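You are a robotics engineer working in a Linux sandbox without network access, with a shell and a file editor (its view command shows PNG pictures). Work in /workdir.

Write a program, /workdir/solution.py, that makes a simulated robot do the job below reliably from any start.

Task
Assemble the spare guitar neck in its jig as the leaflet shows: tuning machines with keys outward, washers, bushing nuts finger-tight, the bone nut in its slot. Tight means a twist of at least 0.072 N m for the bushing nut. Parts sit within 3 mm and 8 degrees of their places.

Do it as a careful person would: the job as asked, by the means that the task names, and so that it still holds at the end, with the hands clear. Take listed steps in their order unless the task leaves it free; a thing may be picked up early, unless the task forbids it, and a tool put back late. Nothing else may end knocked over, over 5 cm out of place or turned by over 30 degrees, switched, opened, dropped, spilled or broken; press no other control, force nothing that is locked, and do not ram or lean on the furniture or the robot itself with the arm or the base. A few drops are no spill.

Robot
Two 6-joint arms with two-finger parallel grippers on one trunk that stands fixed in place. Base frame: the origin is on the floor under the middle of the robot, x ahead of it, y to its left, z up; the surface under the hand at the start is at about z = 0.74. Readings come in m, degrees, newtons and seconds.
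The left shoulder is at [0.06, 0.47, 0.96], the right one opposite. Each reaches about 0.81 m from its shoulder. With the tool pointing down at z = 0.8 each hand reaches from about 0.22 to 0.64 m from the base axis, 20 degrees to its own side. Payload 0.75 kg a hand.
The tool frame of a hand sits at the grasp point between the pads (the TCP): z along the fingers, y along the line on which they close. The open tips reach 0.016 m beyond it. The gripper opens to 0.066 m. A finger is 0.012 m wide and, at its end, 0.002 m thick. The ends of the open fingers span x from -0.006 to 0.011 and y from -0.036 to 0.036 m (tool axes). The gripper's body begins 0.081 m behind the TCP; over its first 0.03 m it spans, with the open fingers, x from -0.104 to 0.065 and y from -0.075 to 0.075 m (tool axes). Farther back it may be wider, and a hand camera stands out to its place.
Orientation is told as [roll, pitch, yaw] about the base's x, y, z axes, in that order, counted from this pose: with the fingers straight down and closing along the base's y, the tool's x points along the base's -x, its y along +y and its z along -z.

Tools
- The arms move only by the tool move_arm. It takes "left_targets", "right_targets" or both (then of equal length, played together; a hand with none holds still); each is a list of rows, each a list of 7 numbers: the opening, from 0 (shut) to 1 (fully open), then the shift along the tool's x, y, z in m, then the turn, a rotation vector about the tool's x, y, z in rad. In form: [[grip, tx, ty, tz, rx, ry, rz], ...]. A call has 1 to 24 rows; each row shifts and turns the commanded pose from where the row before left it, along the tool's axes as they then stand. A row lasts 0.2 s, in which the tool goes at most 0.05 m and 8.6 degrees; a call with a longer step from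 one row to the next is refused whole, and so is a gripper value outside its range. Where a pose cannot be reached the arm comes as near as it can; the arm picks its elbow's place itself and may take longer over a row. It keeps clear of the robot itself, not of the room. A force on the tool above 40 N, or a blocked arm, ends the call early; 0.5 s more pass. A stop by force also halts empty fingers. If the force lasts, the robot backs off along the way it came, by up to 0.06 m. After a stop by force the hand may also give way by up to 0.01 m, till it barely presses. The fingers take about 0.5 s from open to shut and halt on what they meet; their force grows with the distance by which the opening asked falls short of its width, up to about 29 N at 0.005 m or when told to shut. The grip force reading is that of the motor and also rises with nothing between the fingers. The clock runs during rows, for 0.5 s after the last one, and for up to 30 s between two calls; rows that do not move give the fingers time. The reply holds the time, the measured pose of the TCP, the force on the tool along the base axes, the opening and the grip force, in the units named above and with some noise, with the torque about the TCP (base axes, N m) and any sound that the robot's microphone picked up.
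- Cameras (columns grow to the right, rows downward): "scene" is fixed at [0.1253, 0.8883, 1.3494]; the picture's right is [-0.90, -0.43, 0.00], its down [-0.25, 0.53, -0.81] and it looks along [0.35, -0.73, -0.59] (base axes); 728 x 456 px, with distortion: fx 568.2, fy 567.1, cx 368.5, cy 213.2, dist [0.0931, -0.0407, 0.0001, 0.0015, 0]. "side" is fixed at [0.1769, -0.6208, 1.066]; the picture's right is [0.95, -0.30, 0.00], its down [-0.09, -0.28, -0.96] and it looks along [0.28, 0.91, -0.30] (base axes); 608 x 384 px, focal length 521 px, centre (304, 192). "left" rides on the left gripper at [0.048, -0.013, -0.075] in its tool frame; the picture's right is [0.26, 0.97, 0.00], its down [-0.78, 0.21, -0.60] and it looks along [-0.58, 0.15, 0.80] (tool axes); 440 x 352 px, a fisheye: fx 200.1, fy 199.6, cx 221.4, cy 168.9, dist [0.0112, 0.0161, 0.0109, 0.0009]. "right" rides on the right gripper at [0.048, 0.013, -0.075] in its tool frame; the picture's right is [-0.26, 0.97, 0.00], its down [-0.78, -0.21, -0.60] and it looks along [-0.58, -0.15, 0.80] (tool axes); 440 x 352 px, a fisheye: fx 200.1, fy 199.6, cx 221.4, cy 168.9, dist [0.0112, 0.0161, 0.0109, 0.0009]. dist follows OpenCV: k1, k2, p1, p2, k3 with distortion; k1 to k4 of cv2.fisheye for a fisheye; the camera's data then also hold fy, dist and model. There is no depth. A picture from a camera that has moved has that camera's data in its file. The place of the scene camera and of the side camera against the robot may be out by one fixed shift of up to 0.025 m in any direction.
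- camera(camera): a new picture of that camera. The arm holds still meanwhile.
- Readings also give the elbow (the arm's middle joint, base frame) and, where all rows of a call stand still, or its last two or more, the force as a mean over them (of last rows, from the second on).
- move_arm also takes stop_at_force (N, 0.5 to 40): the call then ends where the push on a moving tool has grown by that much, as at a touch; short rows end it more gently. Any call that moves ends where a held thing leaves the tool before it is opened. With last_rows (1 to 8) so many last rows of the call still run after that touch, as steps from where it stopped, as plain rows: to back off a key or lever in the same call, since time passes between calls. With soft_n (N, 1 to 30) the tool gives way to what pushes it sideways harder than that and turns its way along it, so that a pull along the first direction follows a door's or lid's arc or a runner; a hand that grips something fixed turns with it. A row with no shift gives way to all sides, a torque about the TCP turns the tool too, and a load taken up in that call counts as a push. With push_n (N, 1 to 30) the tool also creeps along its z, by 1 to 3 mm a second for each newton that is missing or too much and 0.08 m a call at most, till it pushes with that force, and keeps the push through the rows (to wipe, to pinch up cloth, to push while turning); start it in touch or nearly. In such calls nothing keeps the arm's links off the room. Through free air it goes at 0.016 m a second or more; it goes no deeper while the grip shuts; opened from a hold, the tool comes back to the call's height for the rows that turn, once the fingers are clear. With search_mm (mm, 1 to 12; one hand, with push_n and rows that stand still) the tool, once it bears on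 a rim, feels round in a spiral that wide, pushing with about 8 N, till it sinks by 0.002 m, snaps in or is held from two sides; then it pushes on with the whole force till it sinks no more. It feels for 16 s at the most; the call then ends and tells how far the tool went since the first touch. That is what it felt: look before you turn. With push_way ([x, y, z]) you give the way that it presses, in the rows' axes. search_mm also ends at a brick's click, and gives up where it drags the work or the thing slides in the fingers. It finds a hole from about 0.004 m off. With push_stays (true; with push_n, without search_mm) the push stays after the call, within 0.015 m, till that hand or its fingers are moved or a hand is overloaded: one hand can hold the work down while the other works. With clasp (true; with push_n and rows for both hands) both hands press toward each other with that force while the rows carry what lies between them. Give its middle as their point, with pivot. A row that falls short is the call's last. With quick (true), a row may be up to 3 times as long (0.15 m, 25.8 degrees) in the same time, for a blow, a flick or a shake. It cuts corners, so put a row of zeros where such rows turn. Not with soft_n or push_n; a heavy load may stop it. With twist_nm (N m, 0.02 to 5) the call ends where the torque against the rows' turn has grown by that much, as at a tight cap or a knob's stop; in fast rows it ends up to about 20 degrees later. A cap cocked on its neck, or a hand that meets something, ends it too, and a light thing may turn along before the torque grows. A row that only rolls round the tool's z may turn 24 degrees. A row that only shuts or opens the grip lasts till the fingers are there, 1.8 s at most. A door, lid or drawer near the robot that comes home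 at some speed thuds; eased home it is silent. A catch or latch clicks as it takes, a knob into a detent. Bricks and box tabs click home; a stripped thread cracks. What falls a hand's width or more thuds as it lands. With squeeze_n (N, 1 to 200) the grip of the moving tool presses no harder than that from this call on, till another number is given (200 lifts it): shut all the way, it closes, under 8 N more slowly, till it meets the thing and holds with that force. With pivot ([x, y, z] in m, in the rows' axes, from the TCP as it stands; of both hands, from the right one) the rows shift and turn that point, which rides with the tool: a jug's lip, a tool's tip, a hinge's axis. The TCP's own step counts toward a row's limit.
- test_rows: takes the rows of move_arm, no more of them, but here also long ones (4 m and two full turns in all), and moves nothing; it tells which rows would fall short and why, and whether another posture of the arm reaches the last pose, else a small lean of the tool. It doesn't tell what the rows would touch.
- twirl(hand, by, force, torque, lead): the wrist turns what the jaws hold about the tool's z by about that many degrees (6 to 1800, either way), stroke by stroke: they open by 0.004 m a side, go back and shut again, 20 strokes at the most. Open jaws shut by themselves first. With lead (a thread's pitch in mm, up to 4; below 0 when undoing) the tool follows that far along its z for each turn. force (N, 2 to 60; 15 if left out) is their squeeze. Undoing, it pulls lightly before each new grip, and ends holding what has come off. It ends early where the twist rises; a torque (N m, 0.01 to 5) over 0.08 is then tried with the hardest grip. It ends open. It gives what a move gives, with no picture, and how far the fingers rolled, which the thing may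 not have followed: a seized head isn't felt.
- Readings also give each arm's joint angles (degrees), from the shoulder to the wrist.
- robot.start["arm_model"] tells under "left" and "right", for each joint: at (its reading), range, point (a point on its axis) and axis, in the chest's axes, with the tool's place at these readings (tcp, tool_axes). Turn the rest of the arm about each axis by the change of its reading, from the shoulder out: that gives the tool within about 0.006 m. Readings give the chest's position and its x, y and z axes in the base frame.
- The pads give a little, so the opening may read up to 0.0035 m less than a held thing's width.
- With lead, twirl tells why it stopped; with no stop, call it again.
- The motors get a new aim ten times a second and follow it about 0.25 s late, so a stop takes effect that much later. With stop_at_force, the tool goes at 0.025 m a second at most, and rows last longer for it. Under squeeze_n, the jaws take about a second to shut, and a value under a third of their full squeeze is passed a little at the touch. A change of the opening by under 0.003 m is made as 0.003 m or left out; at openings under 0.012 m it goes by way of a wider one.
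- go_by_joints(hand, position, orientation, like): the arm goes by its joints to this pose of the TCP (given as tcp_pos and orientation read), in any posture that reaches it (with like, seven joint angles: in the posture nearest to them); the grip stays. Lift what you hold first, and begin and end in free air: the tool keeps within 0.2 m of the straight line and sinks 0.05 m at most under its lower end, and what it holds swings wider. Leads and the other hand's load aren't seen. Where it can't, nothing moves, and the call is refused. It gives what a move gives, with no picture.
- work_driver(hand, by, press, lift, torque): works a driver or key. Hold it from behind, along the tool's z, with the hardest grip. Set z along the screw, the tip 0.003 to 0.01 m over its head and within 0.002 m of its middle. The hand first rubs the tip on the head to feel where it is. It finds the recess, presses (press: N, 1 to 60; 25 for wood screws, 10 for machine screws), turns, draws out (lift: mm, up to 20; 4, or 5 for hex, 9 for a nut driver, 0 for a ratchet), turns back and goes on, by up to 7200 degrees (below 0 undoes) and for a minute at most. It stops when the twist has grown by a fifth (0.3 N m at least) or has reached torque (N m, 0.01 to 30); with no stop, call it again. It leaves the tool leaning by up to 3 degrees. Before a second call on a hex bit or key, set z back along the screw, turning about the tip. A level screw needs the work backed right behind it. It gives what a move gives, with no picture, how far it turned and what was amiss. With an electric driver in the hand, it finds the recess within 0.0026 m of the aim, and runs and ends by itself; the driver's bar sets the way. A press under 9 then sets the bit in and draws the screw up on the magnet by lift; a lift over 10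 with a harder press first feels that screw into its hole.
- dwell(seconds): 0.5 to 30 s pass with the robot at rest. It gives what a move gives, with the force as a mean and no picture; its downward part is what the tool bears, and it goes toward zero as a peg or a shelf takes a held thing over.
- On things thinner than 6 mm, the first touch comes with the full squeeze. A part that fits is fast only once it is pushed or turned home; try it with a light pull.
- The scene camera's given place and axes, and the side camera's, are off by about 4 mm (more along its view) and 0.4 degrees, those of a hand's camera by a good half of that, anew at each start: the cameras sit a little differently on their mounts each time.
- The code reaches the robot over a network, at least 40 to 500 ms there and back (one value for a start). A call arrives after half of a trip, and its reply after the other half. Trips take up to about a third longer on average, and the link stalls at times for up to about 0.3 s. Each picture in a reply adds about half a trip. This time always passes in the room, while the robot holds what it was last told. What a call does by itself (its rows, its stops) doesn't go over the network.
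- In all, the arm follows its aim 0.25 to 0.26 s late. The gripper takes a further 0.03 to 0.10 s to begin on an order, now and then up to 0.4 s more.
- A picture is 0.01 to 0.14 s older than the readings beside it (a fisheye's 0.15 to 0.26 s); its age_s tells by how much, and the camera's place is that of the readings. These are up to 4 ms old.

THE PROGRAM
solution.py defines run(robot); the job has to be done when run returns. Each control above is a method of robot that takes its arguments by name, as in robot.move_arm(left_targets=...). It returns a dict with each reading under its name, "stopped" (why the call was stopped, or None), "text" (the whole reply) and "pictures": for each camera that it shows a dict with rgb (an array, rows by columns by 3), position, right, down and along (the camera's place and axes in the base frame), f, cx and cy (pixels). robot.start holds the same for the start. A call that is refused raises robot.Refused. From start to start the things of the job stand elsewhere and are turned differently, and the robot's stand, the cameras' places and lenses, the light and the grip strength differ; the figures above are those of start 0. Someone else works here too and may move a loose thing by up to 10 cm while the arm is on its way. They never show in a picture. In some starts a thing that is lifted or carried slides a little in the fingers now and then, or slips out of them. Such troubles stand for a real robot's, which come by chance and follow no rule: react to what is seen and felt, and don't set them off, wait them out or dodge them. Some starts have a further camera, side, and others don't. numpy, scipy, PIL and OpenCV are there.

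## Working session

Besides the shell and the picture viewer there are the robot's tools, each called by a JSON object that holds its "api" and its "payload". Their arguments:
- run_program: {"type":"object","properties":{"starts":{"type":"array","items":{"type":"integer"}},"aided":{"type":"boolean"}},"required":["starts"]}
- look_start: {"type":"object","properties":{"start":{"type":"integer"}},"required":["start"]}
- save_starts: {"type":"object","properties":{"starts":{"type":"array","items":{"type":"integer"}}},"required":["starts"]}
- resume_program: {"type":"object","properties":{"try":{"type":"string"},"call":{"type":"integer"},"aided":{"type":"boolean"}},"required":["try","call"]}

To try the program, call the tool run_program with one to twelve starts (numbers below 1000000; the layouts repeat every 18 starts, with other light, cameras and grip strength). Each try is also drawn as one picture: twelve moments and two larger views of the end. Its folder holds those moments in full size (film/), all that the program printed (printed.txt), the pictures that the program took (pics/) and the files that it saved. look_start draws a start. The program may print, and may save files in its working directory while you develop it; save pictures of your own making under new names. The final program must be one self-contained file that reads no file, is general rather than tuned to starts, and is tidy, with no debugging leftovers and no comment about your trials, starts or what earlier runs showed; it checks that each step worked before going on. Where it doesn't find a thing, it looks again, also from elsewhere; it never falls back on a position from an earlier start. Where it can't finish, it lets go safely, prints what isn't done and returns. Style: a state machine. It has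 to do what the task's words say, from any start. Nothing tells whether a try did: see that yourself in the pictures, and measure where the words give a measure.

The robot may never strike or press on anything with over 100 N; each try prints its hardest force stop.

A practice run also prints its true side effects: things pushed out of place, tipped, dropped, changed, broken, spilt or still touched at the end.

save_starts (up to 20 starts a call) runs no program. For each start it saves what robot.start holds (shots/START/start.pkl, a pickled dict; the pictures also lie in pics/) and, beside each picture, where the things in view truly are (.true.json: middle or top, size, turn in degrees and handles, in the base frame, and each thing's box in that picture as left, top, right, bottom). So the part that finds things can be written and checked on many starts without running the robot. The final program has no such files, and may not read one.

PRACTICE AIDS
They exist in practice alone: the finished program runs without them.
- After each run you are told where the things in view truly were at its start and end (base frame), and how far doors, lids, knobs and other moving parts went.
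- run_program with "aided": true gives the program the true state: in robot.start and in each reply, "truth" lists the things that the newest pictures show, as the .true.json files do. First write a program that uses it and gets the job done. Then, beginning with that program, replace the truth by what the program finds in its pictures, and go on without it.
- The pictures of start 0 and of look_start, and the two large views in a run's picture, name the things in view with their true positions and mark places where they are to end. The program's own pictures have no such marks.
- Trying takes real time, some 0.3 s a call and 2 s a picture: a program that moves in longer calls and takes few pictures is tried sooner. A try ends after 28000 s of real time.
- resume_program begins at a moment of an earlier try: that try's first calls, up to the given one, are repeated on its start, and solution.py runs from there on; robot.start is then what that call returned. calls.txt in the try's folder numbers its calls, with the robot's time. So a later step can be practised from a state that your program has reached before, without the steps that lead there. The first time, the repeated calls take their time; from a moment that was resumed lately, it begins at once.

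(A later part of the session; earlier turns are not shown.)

```bash
cd /workdir && wc -l src/* && cat src/a_geometry.py src/b_kit.py
```

```text
   224 src/a_geometry.py
   292 src/b_kit.py
   292 src/c_hand.py
   318 src/d_arm.py
   301 src/e_parts.py
   293 src/f_shop.py
   256 src/g_skills.py
   151 src/h_neck.py
   174 src/i_fasten.py
    65 src/j_bone.py
   136 src/k_survey.py
    83 src/l_finder.py
   129 src/m_job.py
  2714 total
"""Assemble the spare guitar neck in its jig.

Lengths are in millimetres and poses are 4 x 4 matrices. The world frame is the jig's: its origin lies on the
table under the middle of the pocket plate, y points to the heel's cradle and z up.
"""
import copy
import functools
import itertools

import cv2
import numpy as np
from scipy.optimize import linear_sum_assignment
from scipy.spatial.transform import Rotation

X, Y, Z = np.eye(3)


class Trouble(Exception):
    """A step did not work out; it may be tried again."""


class Stopped(Trouble):
    """The robot ended a move early."""


class Missing(Trouble):
    """No part of the kind that comes next is known."""


# ---------------------------------------------------------------- poses

def shift(x=0.0, y=0.0, z=0.0):
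    pose = np.eye(4)
    pose[:3, 3] = x, y, z
    return pose


def turn(axis, degrees):
    pose = np.eye(4)
    pose[:3, :3] = cv2.Rodrigues(np.radians(degrees) * np.asarray(axis, float))[0]
    return pose


def inverse(pose):
    result = np.eye(4)
    result[:3, :3] = pose[:3, :3].T
    result[:3, 3] = -pose[:3, 3] @ pose[:3, :3]
    return result


def carry(pose, points):
    return np.asarray(points, float) @ pose[:3, :3].T + pose[:3, 3]


def nudge(pose, step):
    """Shift a pose and turn it about its own origin; the six numbers are along the outer axes."""
    result = pose.copy()
    result[:3, :3] = cv2.Rodrigues(np.asarray(step[3:], float))[0] @ pose[:3, :3]
    result[:3, 3] += step[:3]
    return result


def step_between(start, end):
    """The step with which nudge takes start to end."""
    return np.r_[end[:3, 3] - start[:3, 3], Rotation.from_matrix(end[:3, :3] @ start[:3, :3].T).as_rotvec()]


def heading(pose):
    return np.degrees(np.arctan2(pose[1, 0], pose[0, 0]))


def tilt_of(pose):
    return np.degrees(np.arccos(np.clip(pose[2, 2], -1, 1)))


def wrap(degrees, period=360.0):
    return (degrees + period / 2) % period - period / 2


def upright(x, y, z, yaw=0.0):
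    return shift(x, y, z) @ turn(Z, yaw)


def pointing(yaw, lean):
    """A tool that points down and, by lean degrees, toward yaw. The fingers close across that way."""
    return turn(Z, yaw) @ turn(Y, 180 - lean)


def norm(vectors):
    return np.sqrt(np.einsum('...i,...i', vectors, vectors))


# ---------------------------------------------------------------- pictures

def sample(image, pixels, interpolation):
    flat = np.asarray(pixels, np.float32).reshape(-1, 2)
    padded = np.resize(flat, (-(-len(flat) // 512), 512, 2))
    values = cv2.remap(image, padded, None, interpolation, borderMode=cv2.BORDER_REPLICATE)
    return values.reshape(-1, 3)[:len(flat)].reshape(np.shape(pixels)[:-1] + (3,))


class Picture:
    """One picture with its lens and the pose of its camera."""

    def __init__(self, data):
        self.image = np.asarray(data['rgb'], np.float32)
        self.focal = np.array([data['f'], data.get('fy', data['f'])])
        self.centre = np.array([data['cx'], data['cy']]) - 0.5
        self.fisheye = data.get('model') == 'fisheye'
        self.distortion = [float(term) for term in data.get('dist', [0] * 5)]
        self.pose = shift(*1000 * np.array(data['position']))
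        self.pose[:3, :3] = Rotation.from_matrix(np.array([data['right'], data['down'], data['along']]).T).as_matrix()
        rows, columns = np.indices(self.image.shape[:2])
        self.clear = np.hypot(columns - self.centre[0], rows - self.centre[1]) < (
            1.11 * self.focal[0] if self.fisheye else np.inf)
        self.gain = self._gain()

    @property
    def eye(self):
        return self.pose[:3, 3]

    def _gain(self):
        """Logarithm of the exposure and colour cast, read off the pale table."""
        pixels = self.image[::3, ::3].reshape(-1, 3)
        logs = np.log(pixels + 8)
        warmth, light = logs[:, 0] - logs[:, 2], logs.mean(1)
        pale = (light > np.percentile(light, 60)) & (warmth > -0.1) & (warmth < 0.42) & (pixels.max(1) < 250)
        if pale.sum() < 100:
            return np.zeros(3)
        pale &= (warmth >= np.percentile(warmth[pale], 30)) & (light >= np.percentile(light[pale], 30))
        return np.median(logs[pale], 0) - COLOURS['table']

    def _bend(self, angle):
        k, square = self.distortion, angle * angle
        return 1 + square * (k[0] + square * (k[1] + square * (k[2] + square * k[3])))

    def _pixels(self, x, y, z):
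        if self.fisheye:
            radius = np.sqrt(x * x + y * y) + 1e-9
            angle = np.arctan2(radius, z)
            scale = angle * self._bend(angle) / radius
        else:
            x, y = (np.clip(value / np.maximum(z, 1e-6), -1, 1) for value in (x, y))
            scale = 1 + (x * x + y * y) * (self.distortion[0] + (x * x + y * y) * self.distortion[1])
        return np.stack([value * scale * float(focal) + float(centre)
                         for value, focal, centre in zip((x, y), self.focal, self.centre)], -1)

    def project(self, points, pose=None):
        return self._pixels(*np.moveaxis(carry(inverse(self.pose if pose is None else pose), points), -1, 0))

    def project_all(self, poses, points):
        """Pixels of a thing's points for each of many poses."""
        rows = np.float32(inverse(self.pose)[:3] @ poses).transpose(1, 0, 2)
        return self._pixels(*(rows[..., :3] @ np.float32(points.T) + rows[..., 3:]))

    def rays(self, pixels):
        """Directions of sight through pixels of a hand's camera."""
        flat = (np.asarray(pixels, float) - self.centre) / self.focal
        radius = norm(flat) + 1e-9
        angle = radius
        for _ in range(5):
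            angle = radius / self._bend(np.minimum(angle, 1.5))
        local = np.concatenate([flat * (np.sin(angle) / radius)[..., None], np.cos(angle)[..., None]], -1)
        return local @ self.pose[:3, :3].T

    def on_level(self, pixels, height):
        rays = self.rays(pixels)
        return self.eye + rays * ((height - self.eye[2]) / rays[..., 2:])

    def read(self, pixels):
        """Colours at pixels, in an array of their shape."""
        return np.maximum(sample(self.image, pixels, cv2.INTER_CUBIC), 0)

    @functools.lru_cache(6)
    def _tensor(self):
        logs = cv2.GaussianBlur(np.log(self.image + 30), (0, 0), 0.6)
        logs = cv2.resize(logs, None, fx=2, fy=2, interpolation=cv2.INTER_CUBIC)
        right, down = (cv2.Sobel(logs, -1, *order, scale=0.25) for order in ((1, 0), (0, 1)))
        return np.stack([(right * right).mean(2), (right * down).mean(2), (down * down).mean(2)], -1)

    def clutter(self):
        """How strongly edges run in all directions near each pixel, as they do on a small part."""
        tensor = cv2.GaussianBlur(cv2.resize(self._tensor(), None, fx=0.5, fy=0.5, interpolation=cv2.INTER_AREA), (0, 0), 3)
        right, both, down = tensor.transpose(2, 0, 1)
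        return np.sqrt(np.maximum((right + down) / 2 - np.hypot((right - down) / 2, both), 0))

    def view_of(self, points):
        """How well the picture shows these points: the nearer and the steeper, the better."""
        rays = self.eye - points
        return self.shows(self.project(points)) * (rays[..., 2] / norm(rays)) ** 6 * (200 / norm(rays)) ** 2

    def edges(self, pixels):
        """Products of the slopes of brightness at pixels: right by right, right by down and down by down."""
        return sample(self._tensor(), 2 * pixels + 0.5, cv2.INTER_LINEAR)

    def balance(self, colours):
        """Logarithms of colours, freed from exposure and cast."""
        return np.log(colours + 8) - self.gain

    def shows(self, pixels, border=3):
        height, width = self.clear.shape
        columns, rows = np.rint(pixels[..., 0]).astype(int), np.rint(pixels[..., 1]).astype(int)
        inside = (columns >= border) & (columns < width - border) & (rows >= border) & (rows < height - border)
        return inside & self.clear[np.clip(rows, 0, height - 1), np.clip(columns, 0, width - 1)]

    def gradient(self, points, normals, pose=None):
        """How far the image of each point goes along its normal for a step of one mm along x, y and z."""
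        pixels = self.project(points, pose)
        return np.stack([((self.project(points + 0.01 * axis, pose) - pixels) * normals).sum(-1) * 100
                         for axis in (X, Y, Z)], -1)


def colour_distance(logs, expected):
    """Squared distance of balanced colours, which forgives shade more than hue."""
    difference = logs - expected
    shade = difference.mean(-1)
    return ((difference - shade[..., None]) ** 2).sum(-1) / 0.16 ** 2 + (shade / 0.55) ** 2


def summit(values, index):
    """Where, between the samples, the peak near index lies in each row of values."""
    rows = np.arange(len(index))
    before, peak, after = values[rows, index - 1], values[rows, index], values[rows, index + 1]
    return index + np.clip(0.5 * (before - after) / np.minimum(before - 2 * peak + after, -1e-6), -1, 1)


# ---------------------------------------------------------------- the kit's shapes

COLOURS = {name: np.log(np.array(rgb) + 8.0) for name, rgb in dict(
    table=(215, 205, 180), jig=(135, 90, 60), board=(180, 120, 65), plate=(58, 84, 138), maple=(238, 192, 118),
    rosewood=(78, 52, 46), felt=(36, 92, 52), plank=(125, 85, 45)).items()}

POSTS = [(x, y) for x in (23.0, -23.0) for y in (40.0, 0.0, -40.0)]
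PLATE_TOP, POCKET_FLOOR, POCKET_HALF = 22.0, 19.4, 10.3
BOARD_TOP, PEG_SHOULDER, PEDESTAL = 7.7, 16.0, 15.3
REST_TOP = 22.0
HEAD_THICKNESS = 12.8
NECK_SEATED = shift(z=31.0)
SLOT, SLOT_FLOOR, LIP_TOP, FRETBOARD_TOP = (95.0, 100.3), 18.0, 21.2, 23.5


def pocket_pose(post):
    return upright(*post, POCKET_FLOOR, 0 if post[0] > 0 else 180)


def rectangle(x0, x1, y0, y1):
    return np.array([[x0, y0], [x1, y0], [x1, y1], [x0, y1]], float)


def circle(radius, count=12):
    angles = np.arange(count) * 2 * np.pi / count
    return radius * np.c_[np.cos(angles), np.sin(angles)]


class Prism:
    """An upright convex prism; a pit is one that is cut into the top of its host."""

    def __init__(self, outline, bottom, top, material=None, edges='', host=None):
        self.outline, self.bottom, self.top = np.asarray(outline, float), bottom, top
        self.material, self.host = material, host
        sides = np.roll(self.outline, -1, 0) - self.outline
        walls = np.c_[sides[:, 1], -sides[:, 0], np.zeros(len(sides))] / norm(sides)[:, None]
        self.normals = np.r_[[Z, -Z], walls]
        self.levels = np.r_[top, -bottom, (walls[:, :2] * self.outline).sum(1)]
        self.upper, self.lower = (np.c_[self.outline, np.full(len(sides), level)] for level in (top, bottom))
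        pairs = {'t': (self.upper, np.roll(self.upper, -1, 0)), 'b': (self.lower, np.roll(self.lower, -1, 0)),
                 'v': (self.lower, self.upper)}
        self.edges = [edge for kind in edges for edge in zip(*pairs[kind])]

    def crossing(self, eye, rays):
        """Distances at which each ray (a column) enters behind each face (a row), and those at which it leaves."""
        slope = self.normals @ rays.T + 1e-12
        distance = (self.levels - self.normals @ eye)[:, None] / slope
        return np.where(slope < 0, distance, -np.inf), np.where(slope >= 0, distance, np.inf)

    def distance(self, points):
        """How far these points lie outside, taken face by face."""
        return (self.normals @ points.T - self.levels[:, None]).max(0)


class Body:
    """A rigid thing made of prisms, with points strewn along the edges by which it is tracked.

    Its details are not tracked: they are obstacles and, if their material is named, surfaces that parts may lie on.
    """

    def __init__(self, prisms, details=(), screws=()):
        self.prisms, self.screws, self.pose = prisms, screws, np.eye(4)
        self.solids = [prism for prism in prisms if prism.host is None] + list(details)
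        self.corners = np.concatenate([np.r_[prism.lower, prism.upper] for prism in self.solids])
        self.lows = np.array([prism.lower.min(0) for prism in self.solids])
        self.highs = np.array([prism.upper.max(0) for prism in self.solids])
        self.radius = norm(self.corners).max()
        points, ways = [np.zeros((0, 3))], [np.zeros((0, 3))]
        for start, end in (edge for prism in prisms for edge in prism.edges):
            count = int(np.ceil(norm(end - start)))
            points.append(start + (end - start) * (np.arange(count)[:, None] + 0.5) / count)
            ways.append(np.tile((end - start) / count, (count, 1)))
        self.points, self.ways = np.concatenate(points), np.concatenate(ways)


def make_jig():
    plate = Prism(rectangle(-40, 40, -62, 62), 10, PLATE_TOP, 'plate', 'tbv')
    pocket = rectangle(-POCKET_HALF, POCKET_HALF, -POCKET_HALF, POCKET_HALF)
    return Body([Prism(rectangle(-42, 42, -79.8, 582.2), 0, 10, 'jig', 'tbv'), plate,
                 Prism(rectangle(-40, 40, 511, 560.5), 10, 29.4, 'felt', 'tbv'),
                 Prism(rectangle(-40, -32.7, 511, 560.5), 29.4, 42.6, 'jig', 'tbv'),
                 Prism(rectangle(32.7, 40, 511, 560.5), 29.4, 42.6, 'jig', 'tbv')]
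                + [Prism(pocket + post, POCKET_FLOOR, PLATE_TOP, 'plate', 'tb', plate) for post in POSTS],
                [Prism(rectangle(-41, 41, -79, 581), 10, 12, 'jig'), Prism(rectangle(-39, 39, 512, 560), 29, 31, 'felt')],
                [(x, y) for x in (-33, 33) for y in (90.2, 430.5)])


def make_board():
    """The parts board with its brass pins, its stepped pegs and the bone nut's pedestal."""
    rows = np.arange(-75, 106, 36)
    return Body([Prism(rectangle(-40, 40, -145, 145), 0, BOARD_TOP, 'board', 'tbv')],
                [Prism(circle(radius, 8) + (x, y), BOARD_TOP, top) for y in rows
                 for x, radius, top in ((-20, 2.3, 16), (20, 5.5, PEG_SHOULDER), (20, 3.3, 21))]
                + [Prism(rectangle(-9, 9, -118, -108), BOARD_TOP, 15)], [(0, -138.2), (0, 138.2)])


def make_neck():
    """The neck's origin lies under the headstock, in the middle of its six holes."""
    half = [(25.5, -83.4), (38.2, -66.2), (38.8, -15), (37.3, 57.8), (21.8, 89.8)]
    head = Prism([(0, -90.2)] + half + [(-x, y) for x, y in half[::-1]], 0, HEAD_THICKNESS, 'maple', 'tb')
    fretboard = [(21, SLOT[1]), (27.7, 570.7), (-27.7, 570.7), (-21, SLOT[1])]
    shaft = [(21, 89.8)] + fretboard[1:3] + [(-21, 89.8)]
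    return Body([head, Prism(fretboard, SLOT_FLOOR, FRETBOARD_TOP, 'rosewood', 't'), Prism(shaft, 6, SLOT_FLOOR, 'maple'),
                 Prism(rectangle(-21, 21, 91.5, SLOT[0]), SLOT_FLOOR, LIP_TOP, 'rosewood')])


def make_rest():
    return Body([Prism(rectangle(-33, 33, 60, 87), 0, REST_TOP, 'felt'),
                 Prism(rectangle(-33, 33, 510, 540), 0, REST_TOP, 'felt'),
                 Prism(rectangle(-21, 21, 85, 515), 0, 6, 'plank')])


def clearance(points, room, bodies, floor=-np.inf):
    """How much more room than they need the points have, up to 10 mm, from what of the bodies rises above a floor."""
    least, middle, margin = 10.0, points.mean(0), 10 + np.max(room)
    radius = norm(points - middle).max() + margin
    for body in bodies:
        if norm(body.pose[:3, 3] - middle) < radius + body.radius:
            local, up = carry(inverse(body.pose), points), body.pose[2]
            near = ((body.highs > local.min(0) - margin) & (body.lows < local.max(0) + margin)).all(1)
            near &= np.maximum(body.lows * up[:3], body.highs * up[:3]).sum(1) + up[3] > floor
            for prism in itertools.compress(body.solids, near):
                least = min(least, (prism.distance(local) - room).min())
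    return least


def trace(bodies, eye, rays):
    """Number of the face that each ray meets (0 for the table), its colour and its distance."""
    distance = np.where(rays[:, 2] < -1e-3, eye[2] / np.maximum(-rays[:, 2], 1e-3), np.inf)
    face, colour = np.zeros(len(rays), int), np.tile(COLOURS['table'], (len(rays), 1))
    numbers = {}
    for body in bodies:
        local_eye, local_rays = carry(inverse(body.pose), eye), rays @ body.pose[:3, :3]
        for prism in body.prisms:
            numbers[prism] = number = 32 * (len(numbers) + 1)
            if prism.host is None:
                entries, exits = prism.crossing(local_eye, local_rays)
                near = entries.max(0)
                met = (near < exits.min(0)) & (near > 0) & (near < distance)
                entry = entries[:, met].argmax(0)
                distance[met], face[met] = near[met], number + entry
                colour[met] = COLOURS[prism.material] - 0.45 * (entry[:, None] > 0)
            else:
                over = np.flatnonzero(face == numbers[prism.host])
                entries, exits = prism.crossing(local_eye, local_rays[over])
                met = (entries.max(0) < exits.min(0)) & (entries.argmax(0) == 0)
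                way_out = exits[:, met].argmin(0)
                face[over[met]] = number + way_out
                colour[over[met]] = COLOURS[prism.material] - 0.2 - 0.6 * (way_out[:, None] > 1)
    return face, colour, distance


def visible_edges(picture, bodies, spacing=5.0, room=3.0):
    """Points on the bodies' edges that the picture should show well, with the colours on either side."""
    points = np.concatenate([carry(body.pose, body.points) for body in bodies])
    ways = np.concatenate([body.ways @ body.pose[:3, :3].T for body in bodies])
    owner = np.concatenate([np.full(len(body.points), index) for index, body in enumerate(bodies)])
    pixels = picture.project(points)
    along = picture.project(points + ways) - pixels
    length = norm(along) + 1e-9
    chosen = np.diff(np.floor(np.cumsum(np.minimum(length, spacing)) / spacing), prepend=-1) > 0
    chosen &= picture.shows(pixels, 5)
    points, owner, pixels = points[chosen], owner[chosen], pixels[chosen]
    normals = along[chosen, ::-1] / length[chosen, None] * [-1, 1]
    across = np.array([-room, -room / 2, -0.15, 0.15, room / 2, room])
    rays = picture.rays(pixels[:, None] + across[:, None] * normals[:, None]).reshape(-1, 3)
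    face, colour, distance = trace(bodies, picture.eye, rays)
    face, colour, distance = face.reshape(-1, 6), colour.reshape(-1, 6, 3), distance.reshape(-1, 6)
    good = (face[:, :3] == face[:, 2:3]).all(1) & (face[:, 3:] == face[:, 3:4]).all(1) & (face[:, 2] != face[:, 3])
    good &= np.abs(colour[:, 1] - colour[:, 4]).max(1) > 0.1
    good &= np.abs(distance[:, 2:4].min(1) - norm(points - picture.eye)) < 5
    return points[good], owner[good], pixels[good], normals[good], colour[good, 1], colour[good, 4]


def match_edges(picture, pixels, normals, before, after, reach):
    """How far along its normal each edge is found, and how much that is to be trusted."""
    across = np.arange(-reach - 3, reach + 3.01, 0.5)
    line = pixels[:, None] + across[:, None] * normals[:, None]
    sideways = 1.5 * (normals[:, ::-1] * [1, -1])[:, None]
    profile = (picture.read(line - sideways) + picture.read(line) + picture.read(line + sideways)) / 3
    logs = picture.balance(profile)

    def mean(values, offsets):
        return sum(values[:, 6 + offset:len(across) - 6 + offset] for offset in offsets) / len(offsets)

    first, second = mean(logs, (-5, -4, -3)), mean(logs, (3, 4, 5))
    likeness = np.exp(-0.25 * (colour_distance(first, before[:, None]) + colour_distance(second, after[:, None])))
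    change = (after - before)[:, None]
    likeness *= np.clip(((second - first) * change).sum(2) / (change ** 2).sum(2) / 0.6, 0, 1)
    way = np.exp(after) - np.exp(before)
    slope = ((mean(profile, (1, 2)) - mean(profile, (-2, -1))) * (way / norm(way)[:, None])[:, None]).sum(2)
    inner, places = slope[:, 1:-1], across[7:-7]
    peaks = (inner > slope[:, :-2]) & (inner >= slope[:, 2:]) & (inner > 4)
    score = peaks * likeness[:, 1:-1] * np.sqrt(np.maximum(inner, 0)) * np.exp(-0.5 * (places / (0.8 * reach)) ** 2)
    best, rows = score.argmax(1) + 1, np.arange(len(pixels))
    trust = np.minimum(1, 2 * likeness[rows, best]) * np.clip(slope[rows, best] / 25, 0.1, 1)
    trust *= (score.max(1) > 0) & (likeness[rows, best] > 0.12)
    return across[6] + 0.5 * summit(slope, best), trust


def align(picture, bodies, covariance):
    """Move the camera and the bodies, whose steps have this covariance, till their edges lie on the picture's.

    Returns the steps, the information that the picture gave on them and the share of each body's edges that fit.
    """
    starts = [picture.pose] + [body.pose for body in bodies]
    prior = np.linalg.inv(covariance + 1e-12 * np.eye(len(covariance)))
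    steps, reach, rounds = np.zeros(len(prior)), None, 0
    while rounds < 2:
        points, owner, pixels, normals, before, after = visible_edges(picture, bodies)
        if len(points) < 12:
            return steps, 0 * prior, [(0, 0)] * len(bodies)
        slope = picture.gradient(points, normals)
        jacobian = np.hstack([-slope, -np.cross(points - picture.eye, slope)]
                             + [np.c_[slope, np.cross(points - body.pose[:3, 3], slope)] * (owner == index)[:, None]
                                for index, body in enumerate(bodies)])
        spread = np.percentile(np.sqrt(((jacobian @ covariance) * jacobian).sum(1)), 90)
        reach = np.clip(round(3 * spread), 3, 30) if reach is None else max(round(0.6 * reach), 3)
        rounds += reach == 3
        found, trust = match_edges(picture, pixels, normals, before, after, reach)
        change = np.zeros(len(prior))
        for scale in np.geomspace(reach, max(0.5, reach / 6), 8):
            weights = trust / (1 + ((found - jacobian @ change) / scale) ** 2) ** 2 / scale ** 2
            information = jacobian.T @ (jacobian * weights[:, None])
            change = np.linalg.solve(information + prior, jacobian.T @ (weights * found) - prior @ steps)
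        steps = steps + change
        for index, thing in enumerate([picture] + bodies):
            thing.pose = nudge(starts[index], steps[6 * index:6 * index + 6])
    fits = (trust > 0) & (np.abs(found - jacobian @ change) < 0.8)
    return steps, information, [(fits[owner == index].sum(), (owner == index).sum()) for index in range(len(bodies))]


def likeness_map(pictures, points, material):
    """How much the pictures show a material's colour at these points."""
    sums, weights = 0.3 * 0.02, 0.02
    for picture in pictures:
        pixels = picture.project(points)
        weight = picture.view_of(points) if picture.fisheye else picture.shows(pixels)
        sums = sums + weight * np.exp(-0.25 * colour_distance(picture.balance(picture.read(pixels)), COLOURS[material]))
        weights = weights + weight
    return (sums / weights).astype(np.float32)


def table_grid(area, cell):
    return np.stack(np.meshgrid(np.arange(area[0], area[1], cell), np.arange(area[2], area[3], cell), [0.0],
                                indexing='ij'), -1)[:, :, 0]


def search_body(pictures, body, level, area, yaws, taken=(), cell=4.0):
    """Slide and turn the colours of a body's top faces over the pictures, past the places that other bodies take.

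    Returns the score and the pose of the best place.
    """
    grid = table_grid(area, cell)
    solids = sorted((prism for prism in body.prisms if prism.host is None and prism.edges), key=lambda prism: prism.top)
    free = surface(grid, taken) == 0
    layers = [likeness_map(pictures, grid, 'table')]
    layers += [likeness_map(pictures, grid + (level + prism.top) * Z, prism.material) * free for prism in solids]
    corners = np.concatenate([prism.upper for prism in solids])
    middle = (corners.min(0) + corners.max(0)) / 2 * [1, 1, 0]

    def best_place(yaw):
        pose = turn(Z, yaw) @ shift(*-middle)
        half = np.ceil(np.abs(carry(pose, corners)[:, :2]).max(0) / cell).astype(int) + 4
        labels = np.zeros(2 * half + 1, np.uint8)
        for index, prism in enumerate(solids):
            outline = np.rint(16 * (carry(pose, prism.upper)[:, :2] / cell + half)[:, ::-1]).astype(np.int32)
            cv2.fillConvexPoly(labels, outline, index + 1, shift=4)
        masks = [(labels == 0) & (cv2.dilate(labels, np.ones((7, 7))) > 0)]
        masks += [labels == index + 1 for index in range(len(solids))]
        shares, score = np.sqrt([mask.sum() for mask in masks]), 1.0
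        for layer, mask, share in zip(layers, masks, shares):
            mean = cv2.filter2D(layer, -1, mask.astype(np.float32) / max(share ** 2, 1), borderType=cv2.BORDER_CONSTANT)
            score = score * (np.maximum(mean, 0) + 0.02) ** (share / shares.sum())
        return float(score.max()), shift(*grid[np.unravel_index(score.argmax(), score.shape)] + level * Z) @ pose

    rough = max(map(best_place, yaws), key=lambda entry: entry[0])
    return max(map(best_place, heading(rough[1]) + np.arange(-3, 3.1, 0.5)), key=lambda entry: entry[0])


def surface(points, bodies):
    """Height of the bodies' tops, or of the table, under these points."""
    heights = np.zeros(np.shape(points)[:-1])
    for body in bodies:
        local = carry(inverse(body.pose), points)
        for prism in body.solids:
            if prism.material:
                inside = (local @ prism.normals[2:].T - prism.levels[2:]).max(-1) < 0
                heights = np.maximum(heights, inside * (body.pose[2, 3] + prism.top))
    return heights
```

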